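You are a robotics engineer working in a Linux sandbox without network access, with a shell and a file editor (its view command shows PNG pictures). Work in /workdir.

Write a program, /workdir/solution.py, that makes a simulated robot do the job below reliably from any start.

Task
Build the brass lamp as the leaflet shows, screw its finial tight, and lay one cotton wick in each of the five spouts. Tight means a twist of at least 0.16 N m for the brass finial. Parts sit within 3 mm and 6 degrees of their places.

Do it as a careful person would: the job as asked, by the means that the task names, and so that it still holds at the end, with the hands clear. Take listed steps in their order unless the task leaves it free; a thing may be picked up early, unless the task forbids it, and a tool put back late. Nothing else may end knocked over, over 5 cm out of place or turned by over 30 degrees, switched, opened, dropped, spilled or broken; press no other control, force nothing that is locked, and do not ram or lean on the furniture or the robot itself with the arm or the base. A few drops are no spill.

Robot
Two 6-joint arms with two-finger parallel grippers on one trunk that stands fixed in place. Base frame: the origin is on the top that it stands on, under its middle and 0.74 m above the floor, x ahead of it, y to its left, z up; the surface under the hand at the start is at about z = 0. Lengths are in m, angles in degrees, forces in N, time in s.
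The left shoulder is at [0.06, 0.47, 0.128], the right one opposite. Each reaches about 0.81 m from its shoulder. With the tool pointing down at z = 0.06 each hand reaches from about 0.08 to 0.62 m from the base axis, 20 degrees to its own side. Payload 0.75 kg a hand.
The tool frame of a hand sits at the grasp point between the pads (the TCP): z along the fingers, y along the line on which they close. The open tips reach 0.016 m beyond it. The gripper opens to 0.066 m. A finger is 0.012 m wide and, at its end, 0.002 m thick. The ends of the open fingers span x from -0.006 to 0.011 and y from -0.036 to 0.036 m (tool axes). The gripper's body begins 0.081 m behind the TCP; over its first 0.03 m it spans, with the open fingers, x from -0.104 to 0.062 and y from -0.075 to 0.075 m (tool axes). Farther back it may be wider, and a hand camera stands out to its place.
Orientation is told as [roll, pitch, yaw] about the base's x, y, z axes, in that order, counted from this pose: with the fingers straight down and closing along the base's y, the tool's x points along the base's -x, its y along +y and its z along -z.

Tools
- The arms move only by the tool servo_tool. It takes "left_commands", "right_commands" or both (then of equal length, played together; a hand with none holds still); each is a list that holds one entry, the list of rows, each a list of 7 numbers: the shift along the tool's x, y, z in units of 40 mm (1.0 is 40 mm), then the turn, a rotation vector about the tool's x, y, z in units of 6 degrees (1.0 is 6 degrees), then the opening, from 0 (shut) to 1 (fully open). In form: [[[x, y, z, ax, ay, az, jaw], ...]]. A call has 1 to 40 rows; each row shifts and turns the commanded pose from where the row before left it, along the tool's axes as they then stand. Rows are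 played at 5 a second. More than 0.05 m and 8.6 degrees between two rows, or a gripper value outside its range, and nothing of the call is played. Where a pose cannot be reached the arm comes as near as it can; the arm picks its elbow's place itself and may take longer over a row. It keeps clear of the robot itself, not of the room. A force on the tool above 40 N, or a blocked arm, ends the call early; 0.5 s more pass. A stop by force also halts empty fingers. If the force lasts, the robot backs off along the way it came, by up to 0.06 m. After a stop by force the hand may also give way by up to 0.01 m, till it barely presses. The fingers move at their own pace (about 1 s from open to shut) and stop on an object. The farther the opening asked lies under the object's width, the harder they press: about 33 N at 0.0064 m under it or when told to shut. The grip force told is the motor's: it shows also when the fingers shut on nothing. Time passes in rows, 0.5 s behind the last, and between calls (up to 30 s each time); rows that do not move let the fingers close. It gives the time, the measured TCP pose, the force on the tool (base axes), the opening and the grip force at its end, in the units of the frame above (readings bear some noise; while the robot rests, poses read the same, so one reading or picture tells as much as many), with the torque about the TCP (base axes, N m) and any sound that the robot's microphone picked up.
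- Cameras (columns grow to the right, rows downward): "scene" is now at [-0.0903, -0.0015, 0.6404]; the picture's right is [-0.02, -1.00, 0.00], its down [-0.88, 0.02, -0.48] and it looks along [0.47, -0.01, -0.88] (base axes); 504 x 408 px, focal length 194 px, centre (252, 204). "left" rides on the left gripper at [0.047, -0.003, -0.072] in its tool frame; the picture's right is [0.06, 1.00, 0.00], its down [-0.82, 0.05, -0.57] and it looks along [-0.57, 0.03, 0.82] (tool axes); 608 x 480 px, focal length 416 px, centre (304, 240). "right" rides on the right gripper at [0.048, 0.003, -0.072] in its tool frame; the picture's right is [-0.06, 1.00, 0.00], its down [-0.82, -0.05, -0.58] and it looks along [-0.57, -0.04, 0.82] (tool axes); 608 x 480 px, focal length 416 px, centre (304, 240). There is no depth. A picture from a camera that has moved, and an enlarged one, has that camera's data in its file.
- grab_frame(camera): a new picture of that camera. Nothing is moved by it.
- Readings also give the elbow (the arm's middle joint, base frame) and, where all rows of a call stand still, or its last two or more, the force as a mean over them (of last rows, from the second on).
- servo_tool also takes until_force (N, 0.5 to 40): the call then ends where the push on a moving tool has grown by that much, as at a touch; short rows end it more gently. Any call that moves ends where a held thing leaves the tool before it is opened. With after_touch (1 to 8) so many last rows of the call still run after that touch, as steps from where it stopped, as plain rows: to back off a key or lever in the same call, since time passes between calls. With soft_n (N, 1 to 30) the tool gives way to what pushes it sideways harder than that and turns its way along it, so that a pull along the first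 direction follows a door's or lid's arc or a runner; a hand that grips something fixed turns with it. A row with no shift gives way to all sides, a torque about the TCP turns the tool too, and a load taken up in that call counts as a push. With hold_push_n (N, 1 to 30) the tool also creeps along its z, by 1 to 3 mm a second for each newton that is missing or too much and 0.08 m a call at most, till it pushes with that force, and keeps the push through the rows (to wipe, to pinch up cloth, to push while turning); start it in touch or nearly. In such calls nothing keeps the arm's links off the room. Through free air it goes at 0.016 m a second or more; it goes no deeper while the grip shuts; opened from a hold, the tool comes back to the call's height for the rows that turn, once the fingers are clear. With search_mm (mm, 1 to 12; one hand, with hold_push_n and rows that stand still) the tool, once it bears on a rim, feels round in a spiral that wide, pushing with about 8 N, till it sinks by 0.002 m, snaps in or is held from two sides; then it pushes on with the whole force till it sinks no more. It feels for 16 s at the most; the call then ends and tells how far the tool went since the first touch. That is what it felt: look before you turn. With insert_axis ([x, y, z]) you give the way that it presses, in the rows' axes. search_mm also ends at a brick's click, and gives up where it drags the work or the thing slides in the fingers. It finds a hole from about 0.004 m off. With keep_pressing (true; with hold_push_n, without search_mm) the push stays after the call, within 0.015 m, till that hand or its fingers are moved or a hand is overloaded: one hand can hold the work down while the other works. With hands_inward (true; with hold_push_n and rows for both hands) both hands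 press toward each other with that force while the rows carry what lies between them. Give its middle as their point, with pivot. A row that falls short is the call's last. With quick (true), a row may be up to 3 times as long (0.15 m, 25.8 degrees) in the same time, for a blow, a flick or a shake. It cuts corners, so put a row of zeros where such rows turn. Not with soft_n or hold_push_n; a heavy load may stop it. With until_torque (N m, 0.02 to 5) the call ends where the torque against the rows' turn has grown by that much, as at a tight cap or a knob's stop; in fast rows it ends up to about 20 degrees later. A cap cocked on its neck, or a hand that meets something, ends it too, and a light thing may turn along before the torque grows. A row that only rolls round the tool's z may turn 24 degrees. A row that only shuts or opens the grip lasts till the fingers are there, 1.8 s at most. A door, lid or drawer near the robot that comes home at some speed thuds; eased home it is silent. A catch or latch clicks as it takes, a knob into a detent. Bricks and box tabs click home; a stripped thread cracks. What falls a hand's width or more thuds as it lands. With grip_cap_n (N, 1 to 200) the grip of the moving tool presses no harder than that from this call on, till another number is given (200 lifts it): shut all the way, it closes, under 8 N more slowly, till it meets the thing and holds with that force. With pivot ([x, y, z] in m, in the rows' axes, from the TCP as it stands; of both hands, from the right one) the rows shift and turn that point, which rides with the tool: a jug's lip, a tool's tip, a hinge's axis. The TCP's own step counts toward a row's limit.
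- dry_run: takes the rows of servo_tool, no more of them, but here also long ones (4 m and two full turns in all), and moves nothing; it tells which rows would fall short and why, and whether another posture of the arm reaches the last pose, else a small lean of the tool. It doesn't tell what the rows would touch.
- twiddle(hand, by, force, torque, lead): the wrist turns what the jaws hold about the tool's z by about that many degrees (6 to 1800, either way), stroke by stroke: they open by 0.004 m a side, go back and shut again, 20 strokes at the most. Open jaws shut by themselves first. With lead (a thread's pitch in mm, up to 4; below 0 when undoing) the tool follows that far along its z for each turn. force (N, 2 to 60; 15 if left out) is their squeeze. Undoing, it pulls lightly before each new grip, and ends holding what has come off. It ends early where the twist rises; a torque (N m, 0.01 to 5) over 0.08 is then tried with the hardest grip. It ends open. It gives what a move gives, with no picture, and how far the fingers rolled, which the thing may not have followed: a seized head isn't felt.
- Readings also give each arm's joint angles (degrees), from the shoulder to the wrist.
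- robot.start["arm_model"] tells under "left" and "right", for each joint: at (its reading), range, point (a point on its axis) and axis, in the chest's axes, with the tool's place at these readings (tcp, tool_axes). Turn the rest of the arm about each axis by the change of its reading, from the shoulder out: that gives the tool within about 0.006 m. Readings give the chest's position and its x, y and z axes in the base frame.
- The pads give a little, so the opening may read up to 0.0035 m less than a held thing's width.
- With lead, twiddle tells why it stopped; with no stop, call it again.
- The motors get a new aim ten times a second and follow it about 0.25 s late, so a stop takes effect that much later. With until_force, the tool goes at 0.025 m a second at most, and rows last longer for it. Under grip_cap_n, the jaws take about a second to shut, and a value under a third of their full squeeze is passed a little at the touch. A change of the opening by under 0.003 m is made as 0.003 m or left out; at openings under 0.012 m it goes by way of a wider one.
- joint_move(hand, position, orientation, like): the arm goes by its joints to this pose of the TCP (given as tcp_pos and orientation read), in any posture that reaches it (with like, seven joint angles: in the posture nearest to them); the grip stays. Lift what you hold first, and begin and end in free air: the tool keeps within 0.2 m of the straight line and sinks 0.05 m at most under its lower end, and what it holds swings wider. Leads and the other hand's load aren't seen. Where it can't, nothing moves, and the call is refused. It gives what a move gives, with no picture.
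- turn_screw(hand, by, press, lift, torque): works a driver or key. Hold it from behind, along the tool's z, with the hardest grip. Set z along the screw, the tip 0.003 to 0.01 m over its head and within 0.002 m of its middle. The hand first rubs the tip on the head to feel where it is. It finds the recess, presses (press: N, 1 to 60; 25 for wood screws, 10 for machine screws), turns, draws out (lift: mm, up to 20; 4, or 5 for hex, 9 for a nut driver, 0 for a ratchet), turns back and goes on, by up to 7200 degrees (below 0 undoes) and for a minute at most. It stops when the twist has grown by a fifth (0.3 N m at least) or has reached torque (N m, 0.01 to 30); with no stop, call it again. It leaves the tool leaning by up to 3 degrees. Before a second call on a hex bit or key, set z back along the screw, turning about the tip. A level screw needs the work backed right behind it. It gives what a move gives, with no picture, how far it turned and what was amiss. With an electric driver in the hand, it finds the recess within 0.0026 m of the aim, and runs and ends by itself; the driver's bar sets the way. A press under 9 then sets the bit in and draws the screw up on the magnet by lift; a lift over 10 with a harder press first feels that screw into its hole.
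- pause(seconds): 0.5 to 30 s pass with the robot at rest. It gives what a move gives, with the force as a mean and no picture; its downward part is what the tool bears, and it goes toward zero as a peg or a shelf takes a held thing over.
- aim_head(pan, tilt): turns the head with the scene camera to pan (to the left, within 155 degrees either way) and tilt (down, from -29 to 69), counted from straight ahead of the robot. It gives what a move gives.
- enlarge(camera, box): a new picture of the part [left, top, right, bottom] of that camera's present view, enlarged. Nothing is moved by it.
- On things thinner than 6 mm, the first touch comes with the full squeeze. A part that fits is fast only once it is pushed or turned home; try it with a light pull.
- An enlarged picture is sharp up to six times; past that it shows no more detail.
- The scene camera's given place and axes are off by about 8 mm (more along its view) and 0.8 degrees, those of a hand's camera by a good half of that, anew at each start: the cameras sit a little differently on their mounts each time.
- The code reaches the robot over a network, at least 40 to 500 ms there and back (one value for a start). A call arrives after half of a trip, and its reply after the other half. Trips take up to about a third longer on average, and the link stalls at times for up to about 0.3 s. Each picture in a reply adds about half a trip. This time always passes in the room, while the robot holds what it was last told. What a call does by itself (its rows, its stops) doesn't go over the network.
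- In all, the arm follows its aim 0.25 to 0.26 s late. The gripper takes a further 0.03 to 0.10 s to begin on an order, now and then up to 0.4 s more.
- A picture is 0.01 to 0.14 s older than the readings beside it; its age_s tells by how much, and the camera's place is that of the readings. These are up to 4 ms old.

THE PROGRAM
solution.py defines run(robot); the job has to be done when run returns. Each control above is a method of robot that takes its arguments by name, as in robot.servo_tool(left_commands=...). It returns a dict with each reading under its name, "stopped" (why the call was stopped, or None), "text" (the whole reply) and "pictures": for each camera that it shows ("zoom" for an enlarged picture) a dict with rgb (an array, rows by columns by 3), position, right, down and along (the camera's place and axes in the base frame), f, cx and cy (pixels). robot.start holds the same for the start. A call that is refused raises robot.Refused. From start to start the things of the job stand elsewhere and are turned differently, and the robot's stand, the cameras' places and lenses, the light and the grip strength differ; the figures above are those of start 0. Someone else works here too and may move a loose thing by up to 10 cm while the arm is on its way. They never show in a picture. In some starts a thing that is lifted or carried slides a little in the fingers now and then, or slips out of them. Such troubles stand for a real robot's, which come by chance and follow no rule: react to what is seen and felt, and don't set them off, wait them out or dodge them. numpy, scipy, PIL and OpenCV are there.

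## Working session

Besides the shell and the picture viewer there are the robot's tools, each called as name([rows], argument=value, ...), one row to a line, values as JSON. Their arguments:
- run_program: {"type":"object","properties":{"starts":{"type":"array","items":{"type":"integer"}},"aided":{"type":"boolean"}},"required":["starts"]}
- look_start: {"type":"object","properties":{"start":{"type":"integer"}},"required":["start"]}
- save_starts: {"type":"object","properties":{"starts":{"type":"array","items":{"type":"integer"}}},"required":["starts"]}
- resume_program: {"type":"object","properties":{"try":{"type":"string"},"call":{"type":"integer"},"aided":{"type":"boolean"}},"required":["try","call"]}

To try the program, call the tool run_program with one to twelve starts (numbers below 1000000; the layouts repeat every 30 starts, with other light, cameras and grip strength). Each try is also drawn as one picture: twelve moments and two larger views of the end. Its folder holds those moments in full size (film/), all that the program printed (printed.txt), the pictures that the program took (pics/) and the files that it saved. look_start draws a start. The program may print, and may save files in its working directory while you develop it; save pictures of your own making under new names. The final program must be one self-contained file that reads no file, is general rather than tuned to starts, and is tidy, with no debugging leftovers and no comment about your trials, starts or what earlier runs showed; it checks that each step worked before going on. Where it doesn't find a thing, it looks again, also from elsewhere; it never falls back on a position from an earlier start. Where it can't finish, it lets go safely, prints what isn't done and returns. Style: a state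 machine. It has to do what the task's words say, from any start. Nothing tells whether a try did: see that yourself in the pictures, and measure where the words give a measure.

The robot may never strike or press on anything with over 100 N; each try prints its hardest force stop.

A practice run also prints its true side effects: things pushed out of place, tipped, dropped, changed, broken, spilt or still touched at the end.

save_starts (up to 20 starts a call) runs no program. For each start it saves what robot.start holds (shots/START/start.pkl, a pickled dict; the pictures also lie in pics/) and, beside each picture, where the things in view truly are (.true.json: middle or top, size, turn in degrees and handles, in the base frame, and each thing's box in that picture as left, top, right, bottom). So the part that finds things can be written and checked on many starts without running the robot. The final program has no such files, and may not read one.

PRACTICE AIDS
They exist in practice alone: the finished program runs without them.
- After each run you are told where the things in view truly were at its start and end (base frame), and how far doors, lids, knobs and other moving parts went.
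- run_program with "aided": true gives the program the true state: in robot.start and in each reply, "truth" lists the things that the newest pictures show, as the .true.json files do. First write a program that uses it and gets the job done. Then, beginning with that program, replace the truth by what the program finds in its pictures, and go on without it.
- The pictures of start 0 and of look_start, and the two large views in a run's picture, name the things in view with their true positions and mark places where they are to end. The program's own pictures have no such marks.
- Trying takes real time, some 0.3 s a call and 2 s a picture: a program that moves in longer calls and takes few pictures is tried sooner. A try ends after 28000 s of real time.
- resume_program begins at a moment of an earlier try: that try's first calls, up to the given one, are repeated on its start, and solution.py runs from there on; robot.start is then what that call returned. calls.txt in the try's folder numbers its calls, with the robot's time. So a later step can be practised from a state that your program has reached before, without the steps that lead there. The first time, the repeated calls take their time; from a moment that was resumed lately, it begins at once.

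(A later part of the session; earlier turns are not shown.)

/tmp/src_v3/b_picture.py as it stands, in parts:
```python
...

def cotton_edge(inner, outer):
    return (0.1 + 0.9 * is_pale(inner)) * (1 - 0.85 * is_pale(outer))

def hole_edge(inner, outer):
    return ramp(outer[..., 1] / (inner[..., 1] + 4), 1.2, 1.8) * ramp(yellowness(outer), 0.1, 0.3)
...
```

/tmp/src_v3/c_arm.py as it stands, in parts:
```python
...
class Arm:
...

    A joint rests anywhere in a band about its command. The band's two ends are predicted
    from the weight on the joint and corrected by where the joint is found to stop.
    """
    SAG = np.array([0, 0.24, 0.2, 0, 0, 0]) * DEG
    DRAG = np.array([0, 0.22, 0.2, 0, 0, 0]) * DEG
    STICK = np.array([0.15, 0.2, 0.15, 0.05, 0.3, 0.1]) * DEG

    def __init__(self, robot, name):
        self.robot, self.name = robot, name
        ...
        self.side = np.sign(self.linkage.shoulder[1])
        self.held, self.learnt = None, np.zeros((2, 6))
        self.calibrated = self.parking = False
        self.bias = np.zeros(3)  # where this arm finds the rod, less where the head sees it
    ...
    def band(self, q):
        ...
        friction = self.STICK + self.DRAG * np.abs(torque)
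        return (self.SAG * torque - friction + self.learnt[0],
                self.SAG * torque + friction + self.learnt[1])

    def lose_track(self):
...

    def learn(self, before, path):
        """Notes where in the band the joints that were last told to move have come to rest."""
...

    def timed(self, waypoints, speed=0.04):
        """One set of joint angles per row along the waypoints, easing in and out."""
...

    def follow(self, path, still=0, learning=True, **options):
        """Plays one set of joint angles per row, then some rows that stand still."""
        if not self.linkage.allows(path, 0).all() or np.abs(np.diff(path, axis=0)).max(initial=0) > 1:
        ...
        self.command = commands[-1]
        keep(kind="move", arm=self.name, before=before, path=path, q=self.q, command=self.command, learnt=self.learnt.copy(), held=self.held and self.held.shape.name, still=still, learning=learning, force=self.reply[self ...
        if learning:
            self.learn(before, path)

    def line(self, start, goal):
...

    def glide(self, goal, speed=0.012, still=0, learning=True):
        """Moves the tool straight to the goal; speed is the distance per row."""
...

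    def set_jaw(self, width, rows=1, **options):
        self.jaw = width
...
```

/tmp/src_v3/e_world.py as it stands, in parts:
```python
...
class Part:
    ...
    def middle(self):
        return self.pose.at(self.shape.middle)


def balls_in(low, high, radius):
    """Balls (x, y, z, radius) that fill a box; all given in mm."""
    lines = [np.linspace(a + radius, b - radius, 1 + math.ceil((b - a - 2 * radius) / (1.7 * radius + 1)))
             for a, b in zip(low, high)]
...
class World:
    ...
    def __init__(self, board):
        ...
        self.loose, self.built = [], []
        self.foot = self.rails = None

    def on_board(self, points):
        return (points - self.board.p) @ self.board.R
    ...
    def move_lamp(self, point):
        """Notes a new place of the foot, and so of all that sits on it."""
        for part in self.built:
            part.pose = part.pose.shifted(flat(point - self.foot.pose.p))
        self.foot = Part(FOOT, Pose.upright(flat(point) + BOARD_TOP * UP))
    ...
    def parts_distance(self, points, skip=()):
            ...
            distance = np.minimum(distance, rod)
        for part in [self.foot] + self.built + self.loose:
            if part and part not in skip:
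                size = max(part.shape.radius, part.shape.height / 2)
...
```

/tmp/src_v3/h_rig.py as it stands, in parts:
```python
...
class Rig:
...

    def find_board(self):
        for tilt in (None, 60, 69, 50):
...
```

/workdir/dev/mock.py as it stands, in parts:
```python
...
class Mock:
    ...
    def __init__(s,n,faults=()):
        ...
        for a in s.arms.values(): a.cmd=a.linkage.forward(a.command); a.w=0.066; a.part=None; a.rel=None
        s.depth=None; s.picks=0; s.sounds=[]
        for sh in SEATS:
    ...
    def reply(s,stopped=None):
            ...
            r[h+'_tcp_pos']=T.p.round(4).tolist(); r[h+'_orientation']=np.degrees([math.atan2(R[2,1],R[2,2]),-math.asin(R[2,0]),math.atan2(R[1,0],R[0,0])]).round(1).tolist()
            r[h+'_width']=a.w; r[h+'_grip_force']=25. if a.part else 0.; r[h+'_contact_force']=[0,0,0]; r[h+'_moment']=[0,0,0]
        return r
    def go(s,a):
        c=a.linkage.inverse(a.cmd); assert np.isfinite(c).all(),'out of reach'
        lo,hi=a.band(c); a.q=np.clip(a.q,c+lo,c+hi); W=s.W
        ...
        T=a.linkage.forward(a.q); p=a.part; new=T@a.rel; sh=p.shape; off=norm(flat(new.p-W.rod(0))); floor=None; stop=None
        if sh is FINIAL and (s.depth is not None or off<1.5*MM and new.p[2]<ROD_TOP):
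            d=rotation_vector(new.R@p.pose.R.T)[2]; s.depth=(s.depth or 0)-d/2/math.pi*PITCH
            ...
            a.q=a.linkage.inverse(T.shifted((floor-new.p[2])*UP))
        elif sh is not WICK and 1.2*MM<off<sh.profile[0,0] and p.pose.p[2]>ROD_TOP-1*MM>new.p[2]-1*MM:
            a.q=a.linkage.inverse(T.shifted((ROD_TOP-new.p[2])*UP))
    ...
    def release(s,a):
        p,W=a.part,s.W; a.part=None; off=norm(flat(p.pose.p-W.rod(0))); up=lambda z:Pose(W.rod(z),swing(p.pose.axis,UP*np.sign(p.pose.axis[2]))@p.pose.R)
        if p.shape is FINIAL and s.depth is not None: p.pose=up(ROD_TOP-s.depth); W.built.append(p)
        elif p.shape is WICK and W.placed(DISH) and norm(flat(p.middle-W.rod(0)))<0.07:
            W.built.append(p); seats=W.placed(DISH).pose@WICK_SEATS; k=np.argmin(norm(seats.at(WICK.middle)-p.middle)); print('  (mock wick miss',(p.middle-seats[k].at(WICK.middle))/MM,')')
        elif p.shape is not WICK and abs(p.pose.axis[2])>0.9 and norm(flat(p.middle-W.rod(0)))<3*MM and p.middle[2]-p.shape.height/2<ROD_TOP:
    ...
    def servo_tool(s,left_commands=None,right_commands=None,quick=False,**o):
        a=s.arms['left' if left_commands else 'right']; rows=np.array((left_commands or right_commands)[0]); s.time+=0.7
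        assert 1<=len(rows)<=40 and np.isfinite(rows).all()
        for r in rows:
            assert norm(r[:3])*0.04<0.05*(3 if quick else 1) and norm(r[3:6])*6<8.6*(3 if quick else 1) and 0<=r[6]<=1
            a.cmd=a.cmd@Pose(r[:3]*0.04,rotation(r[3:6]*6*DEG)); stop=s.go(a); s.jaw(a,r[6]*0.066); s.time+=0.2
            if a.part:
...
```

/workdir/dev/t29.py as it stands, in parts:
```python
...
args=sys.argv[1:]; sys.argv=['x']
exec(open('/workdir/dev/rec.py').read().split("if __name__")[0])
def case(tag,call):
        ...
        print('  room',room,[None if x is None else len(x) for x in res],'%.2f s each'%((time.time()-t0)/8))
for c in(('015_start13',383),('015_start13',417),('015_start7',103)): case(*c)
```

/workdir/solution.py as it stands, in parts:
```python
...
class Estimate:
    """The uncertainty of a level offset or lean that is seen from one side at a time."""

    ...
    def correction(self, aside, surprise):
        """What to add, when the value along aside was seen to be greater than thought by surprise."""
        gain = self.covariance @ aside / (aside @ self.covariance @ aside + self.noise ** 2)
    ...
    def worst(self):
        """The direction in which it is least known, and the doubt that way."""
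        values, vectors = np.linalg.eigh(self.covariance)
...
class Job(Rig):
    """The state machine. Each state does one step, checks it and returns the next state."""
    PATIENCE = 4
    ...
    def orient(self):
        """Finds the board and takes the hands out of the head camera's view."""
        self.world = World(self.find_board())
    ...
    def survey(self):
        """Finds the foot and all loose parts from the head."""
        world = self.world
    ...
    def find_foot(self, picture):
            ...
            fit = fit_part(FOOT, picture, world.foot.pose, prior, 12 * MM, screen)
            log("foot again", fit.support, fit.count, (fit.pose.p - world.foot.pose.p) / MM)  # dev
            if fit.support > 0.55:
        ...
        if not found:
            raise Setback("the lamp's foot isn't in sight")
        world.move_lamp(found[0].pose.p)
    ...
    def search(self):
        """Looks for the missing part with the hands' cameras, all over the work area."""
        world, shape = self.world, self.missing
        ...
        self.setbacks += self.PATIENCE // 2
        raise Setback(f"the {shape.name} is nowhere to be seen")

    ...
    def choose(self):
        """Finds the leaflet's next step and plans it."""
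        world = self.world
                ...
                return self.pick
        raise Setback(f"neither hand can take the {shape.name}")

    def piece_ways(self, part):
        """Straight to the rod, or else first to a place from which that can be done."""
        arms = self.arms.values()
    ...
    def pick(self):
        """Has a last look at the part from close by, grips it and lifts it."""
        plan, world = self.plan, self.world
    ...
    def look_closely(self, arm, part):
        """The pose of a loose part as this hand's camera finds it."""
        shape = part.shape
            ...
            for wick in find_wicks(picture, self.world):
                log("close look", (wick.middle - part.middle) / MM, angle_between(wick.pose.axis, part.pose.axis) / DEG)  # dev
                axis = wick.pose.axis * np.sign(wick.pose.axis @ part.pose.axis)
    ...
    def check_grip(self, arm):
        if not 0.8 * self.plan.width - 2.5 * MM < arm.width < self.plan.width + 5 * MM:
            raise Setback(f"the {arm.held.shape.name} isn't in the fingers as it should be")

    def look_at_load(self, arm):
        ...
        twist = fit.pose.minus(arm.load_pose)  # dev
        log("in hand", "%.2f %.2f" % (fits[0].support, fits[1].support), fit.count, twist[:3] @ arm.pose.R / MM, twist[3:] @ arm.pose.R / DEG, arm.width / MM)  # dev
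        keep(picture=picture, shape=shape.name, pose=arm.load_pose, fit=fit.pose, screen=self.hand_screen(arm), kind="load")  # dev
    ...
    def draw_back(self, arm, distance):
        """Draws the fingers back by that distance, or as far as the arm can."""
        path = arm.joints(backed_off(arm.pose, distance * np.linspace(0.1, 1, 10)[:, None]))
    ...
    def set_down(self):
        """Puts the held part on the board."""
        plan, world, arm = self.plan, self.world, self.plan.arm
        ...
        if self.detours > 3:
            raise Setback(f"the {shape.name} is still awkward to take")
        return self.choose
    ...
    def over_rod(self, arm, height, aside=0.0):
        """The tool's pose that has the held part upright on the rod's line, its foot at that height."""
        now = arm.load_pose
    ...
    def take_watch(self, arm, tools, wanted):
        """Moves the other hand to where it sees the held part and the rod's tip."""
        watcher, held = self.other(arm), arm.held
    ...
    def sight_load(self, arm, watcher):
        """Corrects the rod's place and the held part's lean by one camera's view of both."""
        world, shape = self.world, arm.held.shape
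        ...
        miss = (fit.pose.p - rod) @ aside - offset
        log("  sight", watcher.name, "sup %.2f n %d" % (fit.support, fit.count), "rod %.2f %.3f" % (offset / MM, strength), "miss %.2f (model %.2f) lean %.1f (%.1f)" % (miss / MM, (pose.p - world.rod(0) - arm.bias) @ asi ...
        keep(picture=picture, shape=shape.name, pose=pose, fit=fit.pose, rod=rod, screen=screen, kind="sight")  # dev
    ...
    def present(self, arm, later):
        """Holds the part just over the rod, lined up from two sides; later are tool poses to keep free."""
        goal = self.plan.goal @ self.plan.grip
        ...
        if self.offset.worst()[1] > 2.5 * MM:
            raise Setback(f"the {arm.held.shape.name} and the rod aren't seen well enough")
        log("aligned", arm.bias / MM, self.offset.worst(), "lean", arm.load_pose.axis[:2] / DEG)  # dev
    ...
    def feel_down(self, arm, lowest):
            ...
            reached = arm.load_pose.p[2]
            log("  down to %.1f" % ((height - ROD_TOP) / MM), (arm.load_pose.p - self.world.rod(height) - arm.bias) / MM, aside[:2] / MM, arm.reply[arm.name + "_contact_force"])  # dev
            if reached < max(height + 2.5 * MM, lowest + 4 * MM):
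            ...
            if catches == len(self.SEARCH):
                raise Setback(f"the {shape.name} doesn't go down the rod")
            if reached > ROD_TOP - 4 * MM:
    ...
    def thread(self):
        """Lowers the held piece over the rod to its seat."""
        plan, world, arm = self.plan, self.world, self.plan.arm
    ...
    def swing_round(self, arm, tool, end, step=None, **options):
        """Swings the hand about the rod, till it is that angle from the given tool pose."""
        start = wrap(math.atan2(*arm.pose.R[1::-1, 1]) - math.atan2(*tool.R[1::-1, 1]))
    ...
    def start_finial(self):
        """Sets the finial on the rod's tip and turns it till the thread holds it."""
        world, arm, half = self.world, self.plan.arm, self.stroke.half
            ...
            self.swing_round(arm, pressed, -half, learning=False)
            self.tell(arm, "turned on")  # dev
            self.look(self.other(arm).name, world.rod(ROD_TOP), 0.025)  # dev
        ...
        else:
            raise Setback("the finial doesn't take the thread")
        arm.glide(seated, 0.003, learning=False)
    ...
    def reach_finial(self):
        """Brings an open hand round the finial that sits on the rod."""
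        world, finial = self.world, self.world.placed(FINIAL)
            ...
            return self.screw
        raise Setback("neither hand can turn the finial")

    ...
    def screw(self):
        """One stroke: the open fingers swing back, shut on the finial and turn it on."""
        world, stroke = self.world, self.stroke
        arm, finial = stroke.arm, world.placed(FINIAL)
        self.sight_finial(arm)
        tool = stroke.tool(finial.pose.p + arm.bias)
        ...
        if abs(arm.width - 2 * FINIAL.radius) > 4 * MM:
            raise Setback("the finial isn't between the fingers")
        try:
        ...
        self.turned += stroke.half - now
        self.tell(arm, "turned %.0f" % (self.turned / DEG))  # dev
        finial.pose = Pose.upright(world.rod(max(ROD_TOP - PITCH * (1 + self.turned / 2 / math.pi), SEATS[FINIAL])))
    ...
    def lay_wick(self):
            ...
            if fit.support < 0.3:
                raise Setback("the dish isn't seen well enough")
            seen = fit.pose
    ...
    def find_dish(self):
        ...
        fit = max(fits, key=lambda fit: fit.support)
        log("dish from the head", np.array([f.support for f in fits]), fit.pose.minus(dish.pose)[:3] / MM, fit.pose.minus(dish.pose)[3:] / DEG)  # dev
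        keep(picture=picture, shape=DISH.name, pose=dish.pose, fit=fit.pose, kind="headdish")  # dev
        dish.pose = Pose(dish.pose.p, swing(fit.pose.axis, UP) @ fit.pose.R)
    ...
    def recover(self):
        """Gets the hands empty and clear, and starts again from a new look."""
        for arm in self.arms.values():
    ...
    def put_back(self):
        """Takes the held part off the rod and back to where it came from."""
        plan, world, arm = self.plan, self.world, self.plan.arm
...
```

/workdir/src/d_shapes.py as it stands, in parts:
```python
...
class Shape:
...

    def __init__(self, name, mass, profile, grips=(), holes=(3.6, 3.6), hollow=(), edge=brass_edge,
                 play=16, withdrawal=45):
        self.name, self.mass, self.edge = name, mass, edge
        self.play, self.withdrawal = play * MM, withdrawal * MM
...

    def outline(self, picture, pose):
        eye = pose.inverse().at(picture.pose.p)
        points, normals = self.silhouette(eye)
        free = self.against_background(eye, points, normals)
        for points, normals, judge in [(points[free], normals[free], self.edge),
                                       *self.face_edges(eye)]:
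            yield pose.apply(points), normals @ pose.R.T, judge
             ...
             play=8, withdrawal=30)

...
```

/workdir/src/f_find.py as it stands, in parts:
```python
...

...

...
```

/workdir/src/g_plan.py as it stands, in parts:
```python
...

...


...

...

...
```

```bash
cd /workdir; for s in 0 1 2 7 11 18; do echo == $s; grep -E "turned [0-9]|finial seen|Setback" runs/015_start$s/printed.txt | python -c "
import sys,re
out=[]
for l in sys.stdin:
    if 'seen' in l: seen=l.split('seen')[1].split('z')[0].strip()
    elif 'turned' in l:
        t=re.search(r'turned (\d+)',l).group(1); c=re.findall(r'\(\[([^\]]*)\], ([-\d.]+)',l)
        out.append('%s seen %s | %s'%(t,seen,c))
    else: out.append(l.strip())
k=max(1,len(out)//9)
print('\n'.join(out[:200:min(k,8)][:11]))"; done | cut -c1-200
```

```text
== 0
284 seen 0.59 97 [-0.03  0.9  -5.07] | [('0.225, -0.02, 0.254', '177.0'), ('0.225, -0.02, 0.12', '88.0')]
853 seen 0.64 96 [-0.92  0.94 -5.39] | [('0.224, -0.018, 0.253', '-36.0'), ('0.224, -0.018, 0.121', '85.0')]
1422 seen 0.30 95 [-0.92  1.32 -1.53] | [('0.224, -0.018, 0.251', '111.0'), ('0.224, -0.018, 0.12', '85.0')]
1991 seen 0.33 97 [-0.53  0.76 -2.1 ] | [('0.224, -0.018, 0.249', '-100.0'), ('0.224, -0.018, 0.12', '85.0')]
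2559 seen 0.33 95 [-0.98  1.56 -1.58] | [('0.223, -0.017, 0.249', '71.0'), ('0.223, -0.017, 0.12', '77.0')]
3126 seen 0.67 97 [ 0.13  0.91 -3.9 ] | [('0.223, -0.016, 0.249', '-137.0'), ('0.223, -0.016, 0.12', '-132.0')]
3693 seen 0.68 97 [-1.51 -0.13 -3.01] | [('0.221, -0.015, 0.249', '36.0'), ('0.221, -0.015, 0.12', '41.0')]
4260 seen 0.67 97 [-0.64  2.83 -1.7 ] | [('0.22, -0.013, 0.249', '-171.0'), ('0.22, -0.013, 0.12', '-165.0')]
4827 seen 0.65 95 [-1.3   2.51 -2.27] | [('0.219, -0.012, 0.249', '6.0'), ('0.219, -0.012, 0.12', '11.0')]
== 1
300 seen 0.73 95 [ 1.24  0.03 -3.87] | [('0.277, 0.078, 0.253', '-69.0'), ('0.277, 0.078, 0.121', '90.0')]
1935 seen 0.64 97 [ 0.2   0.07 -3.28] | [('0.277, 0.078, 0.249', '129.0'), ('0.277, 0.078, 0.12', '90.0')]
2077 seen 0.35 97 [-0.02  0.14 -0.48] | [('0.291, 0.081, 0.249', '101.0'), ('0.291, 0.081, 0.12', '84.0')]
2218 seen 0.37 95 [-0.04  0.8  -0.42] | [('0.295, 0.085, 0.25', '99.0'), ('0.293, 0.086, 0.122', '83.0')]
2500 seen 0.43 97 [ 0.28  1.86 -1.86] | [('0.303, 0.091, 0.249', '77.0'), ('0.303, 0.091, 0.12', '65.0')]
2635 seen 0.44 95 [ 0.16  1.16 -1.64] | [('0.306, 0.099, 0.249', '81.0'), ('0.306, 0.099, 0.12', '69.0')]
2739 seen 0.48 97 [-0.06 -0.83 -1.58] | [('0.322, 0.097, 0.249', '67.0'), ('0.322, 0.097, 0.12', '54.0')]
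2970 seen 0.45 97 [-0.49 -0.14 -1.08] | [('0.322, 0.097, 0.249', '72.0'), ('0.322, 0.097, 0.12', '54.0')]
3145 seen 0.45 97 [ 0.02  0.03 -0.61] | [('0.322, 0.097, 0.249', '71.0'), ('0.322, 0.097, 0.12', '54.0')]
Setback: the wick isn't in the fingers as it should be
== 2
105 seen 0.70 104 [ 0.41  0.28 -4.91] | [('0.377, 0.028, 0.254', '-169.0'), ('0.377, 0.028, 0.12', '90.0')]
630 seen 0.62 100 [ 0.22 -0.08 -5.  ] | [('0.375, 0.029, 0.253', '24.0'), ('0.375, 0.029, 0.121', '87.0')]
1154 seen 0.60 100 [-0.19  0.01 -5.  ] | [('0.373, 0.03, 0.251', '-139.0'), ('0.373, 0.03, 0.121', '86.0')]
1677 seen 0.61 100 [-0.1   0.15 -5.04] | [('0.373, 0.03, 0.25', '40.0'), ('0.373, 0.03, 0.12', '86.0')]
2198 seen 0.62 100 [ 3.12  1.38 -5.18] | [('0.377, 0.033, 0.249', '-99.0'), ('0.377, 0.033, 0.12', '-51.0')]
2716 seen 0.63 100 [ 1.72  1.19 -3.62] | [('0.382, 0.034, 0.249', '-137.0'), ('0.382, 0.034, 0.12', '-89.0')]
3233 seen 0.62 100 [ 1.83  0.81 -2.41] | [('0.386, 0.037, 0.249', '120.0'), ('0.386, 0.037, 0.12', '168.0')]
3751 seen 0.62 100 [ 1.69  1.83 -1.05] | [('0.389, 0.04, 0.249', '42.0'), ('0.389, 0.04, 0.12', '91.0')]
4269 seen 0.62 100 [ 1.82  0.21 -0.82] | [('0.396, 0.044, 0.249', '-93.0'), ('0.396, 0.044, 0.12', '-45.0')]
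== 7
Setback: the bell piece is no longer where it was
659 seen 0.58 97 [ 0.83  0.34 -3.27] | [('0.378, 0.076, 0.253', '116.0'), ('0.378, 0.076, 0.12', '90.0')]
1978 seen 0.54 95 [ 0.03  0.19 -2.55] | [('0.378, 0.076, 0.249', '-100.0'), ('0.378, 0.076, 0.12', '90.0')]
2261 seen 0.43 96 [ 0.03 -4.82 -1.87] | [('0.364, 0.087, 0.249', '140.0'), ('0.364, 0.087, 0.12', '62.0')]
2347 seen 0.38 96 [ 0.29 -0.17 -1.24] | [('0.364, 0.087, 0.249', '130.0'), ('0.364, 0.087, 0.12', '58.0')]
2418 seen 0.46 96 [-0.08  0.16 -0.87] | [('0.364, 0.088, 0.249', '126.0'), ('0.364, 0.088, 0.12', '59.0')]
2573 seen 0.51 96 [-0.58  0.58 -0.81] | [('0.363, 0.089, 0.249', '108.0'), ('0.363, 0.089, 0.12', '44.0')]
2710 seen 0.50 96 [-0.27  0.18 -0.38] | [('0.362, 0.089, 0.249', '108.0'), ('0.362, 0.089, 0.12', '43.0')]
2734 seen 0.52 96 [ 0.06  0.15 -1.09] | [('0.361, 0.089, 0.249', '103.0'), ('0.361, 0.089, 0.12', '39.0')]
2751 seen 0.49 96 [-0.08 -0.01 -0.93] | [('0.362, 0.089, 0.249', '103.0'), ('0.362, 0.089, 0.12', '39.0')]
2822 seen 0.45 96 [-0.51  1.58 -0.84] | [('0.361, 0.092, 0.249', '83.0'), ('0.361, 0.092, 0.12', '18.0')]
== 11
120 seen 0.67 100 [ 0.36  0.21 -4.87] | [('0.379, 0.029, 0.254', '-126.0'), ('0.379, 0.029, 0.12', '140.0')]
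600 seen 0.66 100 [ 2.11 -0.57 -4.95] | [('0.383, 0.026, 0.253', '113.0'), ('0.383, 0.026, 0.12', '129.0')]
1080 seen 0.60 100 [ 2.67 -0.06 -4.51] | [('0.389, 0.026, 0.252', '-6.0'), ('0.389, 0.026, 0.121', '112.0')]
1562 seen 0.69 100 [ 0.16  0.31 -4.57] | [('0.39, 0.026, 0.25', '-126.0'), ('0.39, 0.026, 0.12', '87.0')]
2044 seen 0.70 100 [-0.18 -1.21 -4.44] | [('0.387, 0.023, 0.249', '112.0'), ('0.387, 0.023, 0.121', '58.0')]
2525 seen 0.64 100 [ 0.67  0.49 -3.65] | [('0.388, 0.024, 0.249', '32.0'), ('0.388, 0.024, 0.12', '68.0')]
3004 seen 0.67 100 [ 0.26  0.01 -2.18] | [('0.386, 0.022, 0.249', '-41.0'), ('0.386, 0.022, 0.12', '-5.0')]
3485 seen 0.68 100 [-0.61 -2.01 -1.09] | [('0.387, 0.021, 0.249', '-113.0'), ('0.387, 0.021, 0.12', '-77.0')]
3967 seen 0.65 100 [-1.3  -0.46 -0.39] | [('0.39, 0.024, 0.249', '173.0'), ('0.39, 0.024, 0.12', '-150.0')]
4449 seen 0.67 100 [-0.09  0.45 -0.29] | [('0.386, 0.019, 0.249', '102.0'), ('0.386, 0.019, 0.12', '139.0')]
== 18
Setback: the left arm was stopped: stopped in row 5 (left hand): the held thing left the tool; the commanded pose is now the measured one
1939 seen 0.16 95 [ 1.36 -1.57  0.49] | [('0.328, -0.077, 0.249', '114.0'), ('0.328, -0.077, 0.12', '120.0')]
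2060 seen 0.45 95 [ 0.29 -0.27 -2.19] | [('0.324, -0.074, 0.249', '55.0'), ('0.324, -0.074, 0.12', '61.0')]
2082 seen 0.45 95 [ 0.06 -0.03 -2.09] | [('0.324, -0.075, 0.249', '55.0'), ('0.324, -0.075, 0.12', '61.0')]
2103 seen 0.44 95 [-0.08  0.06 -2.02] | [('0.324, -0.075, 0.249', '55.0'), ('0.324, -0.075, 0.12', '61.0')]
2124 seen 0.46 97 [ 0.03  0.24 -2.03] | [('0.324, -0.075, 0.249', '54.0'), ('0.324, -0.075, 0.12', '61.0')]
2149 seen 0.46 97 [ 0.14 -0.26 -1.6 ] | [('0.324, -0.075, 0.249', '54.0'), ('0.324, -0.075, 0.12', '61.0')]
2176 seen 0.45 95 [ 0.08  0.07 -1.97] | [('0.324, -0.076, 0.249', '54.0'), ('0.324, -0.076, 0.12', '61.0')]
2214 seen 0.42 95 [ 0.11 -0.34 -1.76] | [('0.323, -0.078, 0.249', '57.0'), ('0.323, -0.078, 0.12', '64.0')]
2226 seen 0.47 97 [ 0.    0.04 -1.76] | [('0.323, -0.078, 0.249', '56.0'), ('0.323, -0.078, 0.12', '64.0')]
2271 seen 0.46 97 [-0.17 -0.23 -1.55] | [('0.321, -0.079, 0.249', '52.0'), ('0.321, -0.079, 0.12', '59.0')]
```

```bash
cd /workdir; python - <<'E'
import sys; sys.argv=['x']
exec(open('dev/rec.py').read().split("if __name__")[0])
ims=[]
for tag in('015_start1','015_start18','015_start7'):
    r=Run(tag); ks=[k for k in r.kept if k['kind']=='finial']
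    for k in ks[1:8:2][:4]:
        p=r.picture(k['picture']); ims.append(draw(p,FINIAL.outline(p,P(k['pose']))))
mont(ims,'/workdir/pics/a.png',4,0.7)
E
```

```text
(no output)
```

View /workdir/pics/a.png

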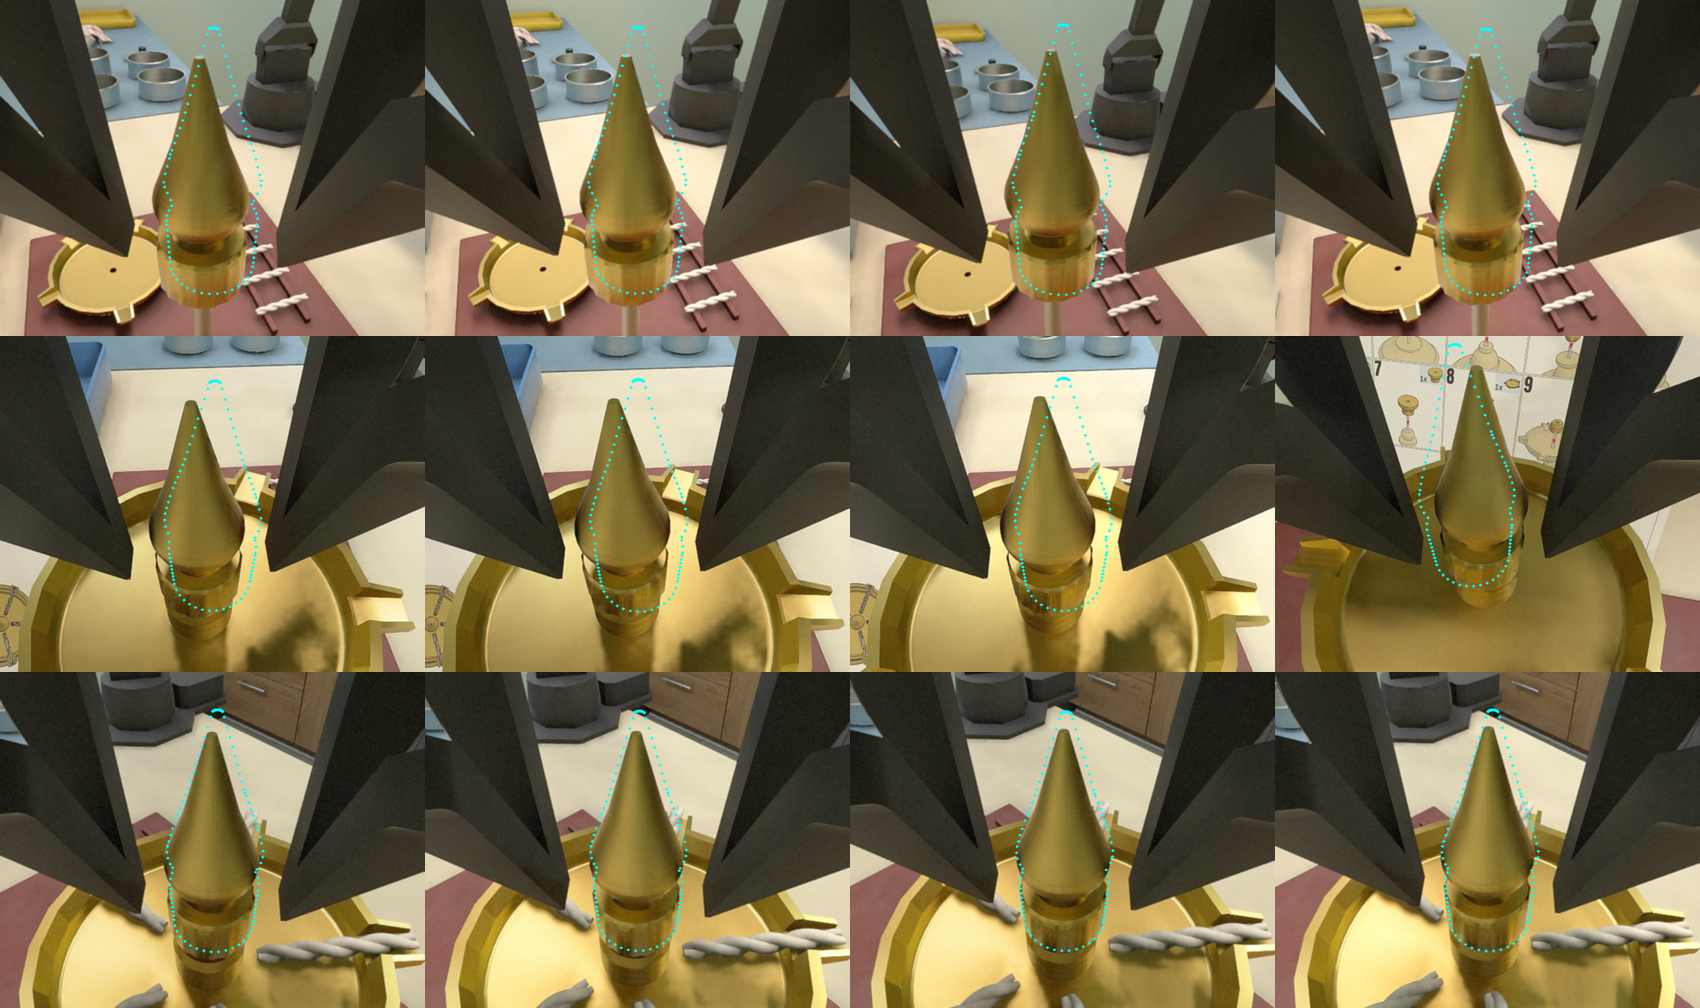

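```bash
cd /workdir; cat > dev/t30.py <<'E'
import sys; sys.argv=['x']
exec(open('/workdir/dev/rec.py').read().split("if __name__")[0])
def lenient(inner,outer): return (0.1+0.9*is_brass(inner))*(1-0.5*is_brass(outer))
rows={}
for tag in('015_start1','015_start4','015_start7','015_start13','015_start18'):
    r=Run(tag)
    for k in r.kept:
        if k['kind']!='seated': continue
        p=r.picture(k['picture']); sh=SHAPES[k['shape']]; fit=P(k['fit']); out=[]
        nxt=STACK[min(STACK.index(sh)+1,7)]
        for s,pose in((sh,fit),(nxt,fit.shifted(sh.floor*UP))):
            for j in(brass_edge,lenient):
                s.edge=j; f=fit_part(s,p,pose,spread(np.array([1,1,3])*MM,1*DEG),4*MM,k['screen']); out.append(f.support); s.edge=brass_edge
            m=s.paint(p,pose,np.zeros(p.rgb.shape[:2],np.uint8))>0
            pts=pose.p+np.outer(np.linspace(.2,.8,20)*s.height,UP)[:,None]+np.outer(np.linspace(-5,5,21)*MM,unit(np.cross(pose.p-p.pose.p,UP)))
            out.append(is_brass(p.sample(p.project(pts))).mean(0).min())
        rows.setdefault(sh.name,[]).append(out)
for n,v in rows.items(): print(n,'present: strict lenient brass | next absent: strict lenient brass'); print(np.array(v))
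E
OMP_NUM_THREADS=1 python dev/t30.py
```

```text
bell piece present: strict lenient brass | next absent: strict lenient brass
[[0.69 0.69 1.   0.06 0.08 0.2 ]
 [0.47 0.47 1.   0.08 0.15 0.  ]
 [0.61 0.61 0.97 0.05 0.13 0.01]
 [0.59 0.62 1.   0.06 0.13 0.  ]]
large collar present: strict lenient brass | next absent: strict lenient brass
[[0.54 0.66 1.   0.05 0.06 0.  ]
 [0.68 0.7  1.   0.   0.03 0.  ]
 [0.68 0.7  1.   0.06 0.06 0.  ]
 [0.48 0.57 0.43 0.01 0.01 0.  ]]
vase piece present: strict lenient brass | next absent: strict lenient brass
[[0.55 0.55 1.   0.03 0.09 0.28]
 [0.45 0.51 1.   0.05 0.13 0.37]
 [0.52 0.58 1.   0.07 0.1  0.23]
 [0.56 0.57 1.   0.06 0.11 0.05]]
small collar present: strict lenient brass | next absent: strict lenient brass
[[0.61 0.67 1.   0.08 0.05 0.32]
 [0.64 0.76 1.   0.07 0.08 0.39]
 [0.62 0.79 0.74 0.08 0.1  0.32]
 [0.56 0.63 1.   0.04 0.11 0.05]]
stem bead present: strict lenient brass | next absent: strict lenient brass
[[0.43 0.65 0.   0.09 0.12 0.  ]
 [0.48 0.59 1.   0.05 0.08 0.57]
 [0.59 0.68 0.73 0.11 0.19 0.04]
 [0.41 0.55 1.   0.03 0.13 0.  ]]
flared piece present: strict lenient brass | next absent: strict lenient brass
[[0.62 0.74 1.   0.14 0.14 0.83]
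 [0.69 0.82 1.   0.13 0.13 0.75]
 [0.6  0.71 1.   0.17 0.17 0.57]
 [0.58 0.71 1.   0.04 0.04 0.16]]
oil dish present: strict lenient brass | next absent: strict lenient brass
[[0.66 0.71 0.94 0.01 0.03 0.95]
 [0.68 0.76 0.73 0.01 0.01 0.85]
 [0.61 0.68 1.   0.01 0.01 0.9 ]
 [0.74 0.76 0.99 0.03 0.01 0.95]]
top sleeve present: strict lenient brass | next absent: strict lenient brass
[[0.75 0.78 0.   0.75 0.78 0.  ]
 [0.25 0.56 0.85 0.05 0.08 0.16]
 [0.45 0.78 0.59 0.11 0.23 0.  ]]
```

```bash
cd /workdir; python - <<'E'
def edit(p,pairs):
    s=open(p).read()
    for old,new in pairs:
        if isinstance(old,tuple):
            i=s.index(old[0]); j=s.index(old[1],i) if old[1] else len(s); s=s[:i]+new+s[j:]
        else:
            assert s.count(old)==1,(p,old,s.count(old)); s=s.replace(old,new)
    open(p,'w').write(s)
open('dev/edit.py','w').write('''def edit(p,pairs):
    p='/workdir/'+p; s=open(p).read()
    for old,new in pairs:
        if isinstance(old,tuple):
            i=s.index(old[0]); j=s.index(old[1],i) if old[1] else len(s); s=s[:i]+new+s[j:]
        else:
            assert s.count(old)==1,(p,old,s.count(old)); s=s.replace(old,new)
    open(p,'w').write(s)
''')
edit('src/c_arm.py',[
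(('    A joint rests anywhere in a band','    def __init__(self, robot, name)'),'''    A joint rests anywhere in a band about its command. The band's two ends are predicted
    from the weight on the joint; the command itself is tracked from call to call.
    """
    SAG = np.array([0, 0.19, 0.12, 0.95, 0.42, 0]) * DEG
    DRAG = np.array([0, 0.09, 0, 0, 0, 0]) * DEG
    STICK = np.array([0.13, 0.53, 0.41, 0.08, 0.18, 0.14]) * DEG

'''),
("        self.held, self.learnt = None, np.zeros((2, 6))\n","        self.held = None\n"),
('''        return (self.SAG * torque - friction + self.learnt[0],
                self.SAG * torque + friction + self.learnt[1])
''','''        return self.SAG * torque - friction, self.SAG * torque + friction
'''),
(('    def learn(self, before, path)','    def timed('),'''    def learn(self, before, commands):
        """Corrects the tracked command by where the joints have stopped after these commands."""
        expected = before
        for command, low, high in zip(commands, *self.band(commands)):
            expected = np.clip(expected, command + low, command + high)
        self.command = self.command + 0.35 * np.clip(self.q - expected, -2 * DEG, 2 * DEG)

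'''),
('def follow(self, path, still=0, learning=True, **options):\n        """Plays one set of joint angles per row, then some rows that stand still."""',
 'def follow(self, path, still=0, touching=False, **options):\n        """Plays one set of joint angles per row, then some rows that stand still."""'),
("command=self.command, learnt=self.learnt.copy(), held","command=self.command, held"),
("still=still, learning=learning, force","still=still, learning=not touching, force"),
('''        if learning:
            self.learn(before, path)
''','''        if not touching:
            self.learn(before, commands)
'''),
(('    def glide(','    def set_jaw'),'''    def glide(self, goal, speed=0.012, still=0, touching=False):
        """Moves the tool straight to the goal; speed is the distance per row."""
        self.follow(self.timed(self.line(self.pose, goal), speed), still, touching)

    def settle(self, goal, tolerance, point=FINGERTIP, tries=5):
        """Glides there and corrects till a point of the tool is close enough; returns its miss."""
        for _ in range(tries):
            self.glide(goal, speed=0.008, still=2)
            miss = self.pose.at(point) - goal.at(point)
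            log("     settle", miss / MM)  # dev
            if norm(miss / tolerance) < 1:
                break
        return norm(miss)

'''),
])
edit('src/b_picture.py',[
('''def cotton_edge(''','''def stacked_edge(inner, outer):
    """The edge of a brass part that may have other brass behind it."""
    return (0.1 + 0.9 * is_brass(inner)) * (1 - 0.5 * is_brass(outer))


def cotton_edge('''),
])
edit('src/d_shapes.py',[
('''    def outline(self, picture, pose):
''','''    def outline(self, picture, pose, edge=brass_edge):
'''),
("[(points[free], normals[free], self.edge),\n                                       *self.face_edges(eye)]:","[(points[free], normals[free], edge), *self.face_edges(eye)]:"),
('''holes=(3.6, 3.6), hollow=(), edge=brass_edge,
                 play=16, withdrawal=45):
        self.name, self.mass, self.edge = name, mass, edge''','''holes=(3.6, 3.6), hollow=(), play=16, withdrawal=45):
        self.name, self.mass = name, mass'''),
('''holes=(0, 0), edge=cotton_edge,
             play=8, withdrawal=30)''','''holes=(0, 0), play=8, withdrawal=30)'''),
("THREAD_RADIUS, THREAD_LENGTH, PITCH = 2.75 * MM, 11 * MM, 1 * MM\n","THREAD_RADIUS, THREAD_LENGTH, PITCH = 2.75 * MM, 11 * MM, 1 * MM\nTHREAD_START = ROD_TOP - 5 * MM  # the finial sinks this far before its thread takes\n"),
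])
edit('src/b_picture.py',[(('def cotton_edge(','def hole_edge'),'')])
edit('src/f_find.py',[
('search, screen=None):\n    """Fits a part','search, screen=None, edge=brass_edge):\n    """Fits a part'),
('in shape.outline(picture, pose):','in shape.outline(picture, pose, edge):'),
('''def rod_offset(''','''def wicks_in_dish(picture, dish):
    """The poses, in the dish's axes, of the wicks that a picture from above shows in it."""
    seat, eye = WICK_SEATS[0], dish.inverse().at(picture.pose.p)
    slope, cell = seat.axis[2] / seat.axis[0], 0.5 * MM

    def raised(points):
        """At the height of a seated wick's axis."""
        heights = seat.p[2] + slope * np.maximum(norm(flat(points)) - seat.p[0], 0)
        return flat(points) + heights[..., None] * UP

    line = np.arange(-75 * MM, 75 * MM, cell)
    grid = raised(np.stack(np.meshgrid(line, line, [0.0]), -1)[:, :, 0])
    turned = grid[:, :, None, None] @ Dish.SPOUT_AXES
    in_spout = (np.abs(turned[..., 0, 1]) < 5.5 * MM) & (turned[..., 0, 0] > 0) & (turned[..., 0, 0] < 73 * MM)
    mask = is_cotton(picture.sample(picture.project(dish.apply(grid))))
    mask &= (norm(flat(grid)) < 55 * MM) | in_spout.any(-1)
    finial = FINIAL.paint(picture, dish.shifted((SEATS[FINIAL] - SEATS[DISH]) * UP),
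                          np.zeros(picture.rgb.shape[:2], np.uint8))
    hidden = cv2.remap(finial, *np.float32(np.moveaxis(picture.project(dish.apply(grid)), -1, 0)),
                       cv2.INTER_NEAREST) > 0
    mask = ndimage.binary_opening(ndimage.binary_closing(mask & ~hidden, iterations=2), iterations=2)
    labels, count = ndimage.label(mask)
    keep(kind="wickmask", mask=np.packbits(mask), hidden=np.packbits(hidden))  # dev
    for label in range(1, count + 1):
        points = grid[labels == label]
        if len(points) * cell ** 2 < 110 * MM ** 2:
            continue
        centre = points.mean(0)
        along = np.linalg.eigh(np.cov(points.T))[1][:, 2]
        along = along * np.sign(along @ flat(centre))
        inner, outer = np.percentile((points - centre) @ along, [0.3, 99.7])
        cut = ndimage.binary_dilation(hidden, iterations=3)[labels == label].sum() > 3
        log("  blob", centre / MM, "ends %.1f %.1f" % (inner / MM, outer / MM), "width %.1f" % (np.std((points - centre) @ np.cross(UP, along)) / MM), cut)  # dev
        if np.std((points - centre) @ np.cross(UP, along)) < 3 * MM and outer - inner < WICK.height + 8 * MM:
            yield Pose.along(centre + (outer - WICK.height if cut else inner) * along, along)


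def rod_offset('''),
("    seat, eye = WICK_SEATS[0], dish.inverse().at(picture.pose.p)\n    slope, cell = seat.axis[2] / seat.axis[0], 0.5 * MM\n","    seat, cell = WICK_SEATS[0], 0.5 * MM\n    slope = seat.axis[2] / seat.axis[0]\n"),
])
edit('src/g_plan.py',[
(".shifted(1.5 * MM * UP)\n    return plan_transfer(world, arms, wick,",".shifted(2 * MM * UP)\n    return plan_transfer(world, arms, wick,"),
("0.0, seat.p[2] + 0.02)","0.0, seat.p[2] + 0.04)"),
("rate(world, arm, stages, width + PICKING_PLAY, [part])","rate(world, arm, stages, width + picking_play(part), [part])"),
('''PICKING_PLAY = 16 * MM

''','''def picking_play(part):
    """How much wider than the part the fingers open to take it."""
    return part.shape.play if part.in_dish else 16 * MM

'''),
])
edit('src/e_world.py',[
('''        return self.pose.at(self.shape.middle)
''','''        return self.pose.at(self.shape.middle)

    @property
    def in_dish(self):
        return self.middle[2] > SEATS[DISH]
'''),
])
edit('src/h_rig.py',[
('''        if not arm.tracked:
            arm.jump(arm.q)
        if np.abs(goal''','''        if not arm.linkage.allows(goal, 0):
            raise Setback(f"the {arm.name} arm can't reach there")
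        if not arm.tracked:
            arm.jump(arm.q)
        if np.abs(goal'''),
("for room in (self.room, self.room / 2):","for room in (self.room, self.room / 2, self.room / 4):"),
])
E
grep -n "PICKING_PLAY\|cotton_edge\|\.edge\b" src/*.py dev/mock.py dev/rec.py dev/t14.py
```

```text
src/i_job.py:185:        arm.jaw = min(plan.width + PICKING_PLAY, FULL_OPENING)
```

```bash
cd /workdir; cat > src/i_job.py <<'E'
# ---------------------------------------------------------------------------- the job

class Estimate:
    """The uncertainty of a level offset or lean that is seen from one side at a time."""

    def __init__(self, doubt, noise):
        self.covariance, self.noise = np.diag([doubt, doubt, 0]) ** 2, noise

    def correction(self, aside, surprise):
        """What to add, when the value along aside was seen to be greater than thought by surprise."""
        gain = self.covariance @ aside / (aside @ self.covariance @ aside + self.noise ** 2)
        self.covariance = self.covariance - np.outer(gain, aside) @ self.covariance
        return gain * surprise

    def age(self):
        self.covariance = self.covariance + np.diag([1, 1, 0]) * (2 * self.noise) ** 2

    def worst(self):
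        """The direction in which it is least known, and the doubt that way."""
        values, vectors = np.linalg.eigh(self.covariance)
        return vectors[:, 2] * np.sign(vectors[:, 2] @ heading(1.0)), math.sqrt(values[2])


class Job(Rig):
    """The state machine. Each state does one step, checks it and returns the next state."""
    PATIENCE, INSPECTIONS, TIME_LIMIT = 7, 5, 2700
    HOVER = 5 * MM
    # Depths under the rod's tip at which a piece is checked on its way down.
    DEPTHS = np.array([6.5, 17.5, 29, 41, 55, 75, 100, 125, 150, 175, 200]) * MM
    # The finial seats after about six turns: it runs freely till the first angle and is home by the second.
    FREE_TURN, FULL_TURN, SHORT_STROKE = 1980 * DEG, 2700 * DEG, 45 * DEG

    def __init__(self, robot):
        super().__init__(robot)
        self.plan = self.placing = self.offset = self.lean = self.missing = None
        self.setbacks = self.detours = self.inspections = 0
        self.stroke, self.turned, self.twists = None, 0.0, []
        self.screwed = self.tight = self.dish_found = self.inspected = False

    def run(self, state):
        while state:
            snap(self, state.__name__)  # dev
            try:
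                state = state()
            except (Setback, self.robot.Refused, ValueError) as setback:
                print("Setback:", setback)
                if isinstance(setback, ValueError): print(traceback.format_exc())  # dev
                self.setbacks += 1
                state = self.recover if self.setbacks < self.PATIENCE + 4 else None
        self.report()

    @property
    def hopeless(self):
        time = max(arm.reply["time"] for arm in self.arms.values())
        return self.setbacks >= self.PATIENCE or time > self.TIME_LIMIT

    def note_progress(self):
        self.setbacks = self.detours = 0
        for arm in self.arms.values():
            arm.shunned.clear()

    def finish(self):
        if self.world:
            self.clear_hands()
        return None

    def report(self):
        world = self.world
        undone = [f"the {shape.name} isn't on the lamp" for shape in SEATS if not (world and world.placed(shape))]
        if not self.tight:
            undone.append("the finial wasn't felt to be tight")
        empty = len(world.empty_seats()) if world and world.placed(DISH) else 5
        if empty or not self.inspected:
            undone.append(f"{empty} of the spouts have no wick in place" if empty else "the wicks aren't checked")
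        print("Not done: " + "; ".join(undone) + "." if undone else "The lamp is built.")

    # -------- getting to know the room

    def orient(self):
        """Finds the board and takes the hands out of the head camera's view."""
        self.world = World(self.find_board())
        for arm in self.arms.values():
            inward = unit(flat(arm.linkage.shoulder - arm.pose.p))
            arm.jump(arm.joints(arm.pose.shifted(0.025 * UP + 0.04 * inward)))
            self.park(arm)
        self.world = World(self.find_board())
        return self.survey

    def survey(self):
        """Finds the foot and all loose parts from the head."""
        world = self.world
        self.clear_hands()
        pictures = [self.look("scene", world.board.at([-0.03, y, BOARD_TOP]), 0.17) for y in (0, 0.18, -0.18)]
        self.find_foot(pictures[0])
        world.loose = [part for part in world.loose if part.in_dish]
        for shapes in ([DISH], [shape for shape in SEATS if shape is not DISH]):
            world.loose += recognise(pictures, [shape for shape in shapes if not world.placed(shape)], world,
                                     [world.foot] + world.built + world.loose)
        for picture in pictures:
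            self.note_wicks(picture)
        wicks = [part.middle for part in world.loose if part.shape is WICK]
        if world.rails is None and wicks:
            world.rails = flat(world.on_board(np.median(wicks, 0)))
        for part in [world.foot] + world.loose:  # dev
            log("  ", part.shape.name, part.middle / MM, angle_between(part.pose.axis, UP) / DEG, part.score)  # dev
        return self.calibrate_arms

    def find_foot(self, picture):
        world = self.world
        if world.foot:
            screen = np.vstack([moved_balls(part.pose, part.shape.balls()) for part in world.built]
                               or np.zeros((1, 4)))
            prior = spread(np.array([10, 10, 0.3]) * MM, 0.2 * DEG)
            fit = fit_part(FOOT, picture, world.foot.pose, prior, 12 * MM, screen)
            log("foot again", fit.support, fit.count, (fit.pose.p - world.foot.pose.p) / MM)  # dev
            if fit.support > 0.5:
                return world.move_lamp(fit.pose.p)
        found = recognise([picture], [FOOT], world)
        if not found:
            raise Setback("the lamp's foot isn't in sight")
        world.move_lamp(found[0].pose.p)

    def note_wicks(self, picture):
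        for wick in find_wicks(picture, self.world):
            if all(norm(wick.middle - part.middle) > 0.008 for part in self.world.loose):
                self.world.loose.append(wick)

    def calibrate_arms(self):
        for arm in self.arms.values():
            if not arm.calibrated:
                self.calibrate(arm)
                self.park(arm)
        self.room = 0.02
        return self.choose

    def search(self):
        """Looks for the missing part with the hands' cameras, all over the work area."""
        world, shape = self.world, self.missing
        for arm in self.arms.values():
            for x, y in ((0.05, 0.18), (-0.1, 0.2), (-0.16, 0.05), (0.1, 0.03), (0, 0.34)):
                goal = plan_view(world, arm, world.board.at([x, y * arm.side, 0]), (-25, -10), (0.26, 0.32))
                if goal is None:
                    continue
                arm.jaw = FULL_OPENING
                self.travel(arm, goal)
                picture = self.look(arm.name)
                if shape is WICK:
                    self.note_wicks(picture)
                else:
                    world.loose += recognise([picture], [shape], world, [world.foot] + world.built + world.loose)
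                if any(part.shape is shape for part in world.loose):
                    return self.choose
            self.park(arm)
        self.setbacks += 2
        raise Setback(f"the {shape.name} is nowhere to be seen")

    # -------- choosing the next step

    def choose(self):
        """Finds the leaflet's next step and plans it."""
        world = self.world
        if self.hopeless:
            return self.finish
        shape = next((shape for shape in SEATS if not world.placed(shape)), WICK)
        parts = sorted((part for part in world.loose if part.shape is shape), key=lambda part: -part.middle[1])
        if shape is WICK:
            if not self.screwed:
                return self.reach_finial
            if not self.dish_found:
                return self.find_dish
            if not world.empty_seats() or not (parts or self.inspected):
                return self.inspect
        if not parts:
            self.missing = shape
            return self.search
        ways = {WICK: self.wick_ways, FINIAL: self.finial_ways}.get(shape, self.piece_ways)
        for self.plan, self.placing in ways(*parts):
            if self.plan:
                log("plan", shape.name, self.placing.__name__, self.plan.arm.name, self.plan.cost, "tilt", angle_between(self.plan.grip.axis, -UP) / DEG, "goal", (self.plan.goal.p - world.rod(SEATS.get(shape, 0))) / MM, np.degrees(self.plan.arm.joints(self.plan.part.pose @ self.plan.grip)).round(), np.degrees(self.plan.arm.joints(self.plan.goal @ self.plan.grip)).round())  # dev
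                return self.pick
        raise Setback(f"neither hand can take the {shape.name}")

    def piece_ways(self, part):
        """Straight to the rod, or else first to a place from which that can be done."""
        arms = self.arms.values()
        yield plan_threading(self.world, arms, part), self.thread
        yield plan_standing(self.world, arms, part), self.set_down
        yield plan_laying(self.world, arms, part), self.set_down

    def finial_ways(self, part):
        arms = self.arms.values()
        strokes = plan_strokes(self.world, arms, [part])
        for self.stroke in strokes[:4]:
            yield plan_screwing(self.world, self.stroke, part), self.start_finial
        for stroke in strokes[:1]:
            yield plan_standing(self.world, arms, part, stroke.arm), self.set_down
            yield plan_laying(self.world, arms, part, stroke.arm), self.set_down

    def wick_ways(self, *wicks):
        """A wick that lies amiss goes to the nearest spout; else the spouts are filled from the left."""
        world, arms = self.world, self.arms.values()
        for wick in wicks:
            if wick.in_dish:
                seat = min(world.empty_seats(), key=lambda seat: norm(seat.at(WICK.middle) - wick.middle))
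                yield plan_wick(world, arms, wick, seat), self.lay_wick
        wicks = [wick for wick in wicks if not wick.in_dish]
        seat = max(world.empty_seats(),
                   key=lambda seat: norm(seat.at(WICK.middle) - self.arms["right"].linkage.shoulder))
        for wick in wicks:
            yield plan_wick(world, arms, wick, seat), self.lay_wick
        taker = min(arms, key=lambda arm: norm(seat.at(WICK.middle) - arm.linkage.shoulder))
        for wick in wicks:
            yield plan_laying(world, arms, wick, taker), self.set_down

    # -------- taking and putting

    def pick(self):
        """Has a last look at the part from close by, grips it and lifts it."""
        plan, world = self.plan, self.world
        arm, part, shape = plan.arm, plan.part, plan.part.shape
        arm.jaw = min(plan.width + picking_play(part), FULL_OPENING)
        self.travel(arm, arm.joints(backed_off(part.pose @ plan.grip)))
        part.pose = self.look_closely(arm, part)
        grasp = part.pose @ plan.grip
        arm.glide(backed_off(grasp, 0.012), still=1)
        if arm.settle(grasp, (1.2 if shape is WICK else 1.6) * MM) > 3 * MM:
            arm.shunned.append(arm.q)
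            raise Setback(f"the fingers don't get round the {shape.name}")
        arm.set_jaw(0.0)
        log("closed", arm.width / MM, plan.width / MM, arm.reply[arm.name + "_grip_force"])  # dev
        world.loose.remove(part)
        off_centre = arm.pose.inverse().at(grasp.at(FINGERTIP)) * Y
        arm.held = Part(shape, (arm.pose.inverse() @ part.pose).shifted(-off_centre))
        self.check_grip(arm)
        arm.glide(arm.pose.shifted(0.04 * UP))
        self.check_load(arm)
        return self.placing

    def look_closely(self, arm, part):
        """The pose of a loose part as this hand's camera finds it."""
        shape = part.shape
        if part.in_dish:
            self.sight_dish(arm, part.middle)
            return part.pose.shifted(arm.bias)
        picture = self.look(arm.name, part.middle, max(shape.radius, shape.height / 2) + 0.015)
        if shape is WICK:
            for wick in find_wicks(picture, self.world):
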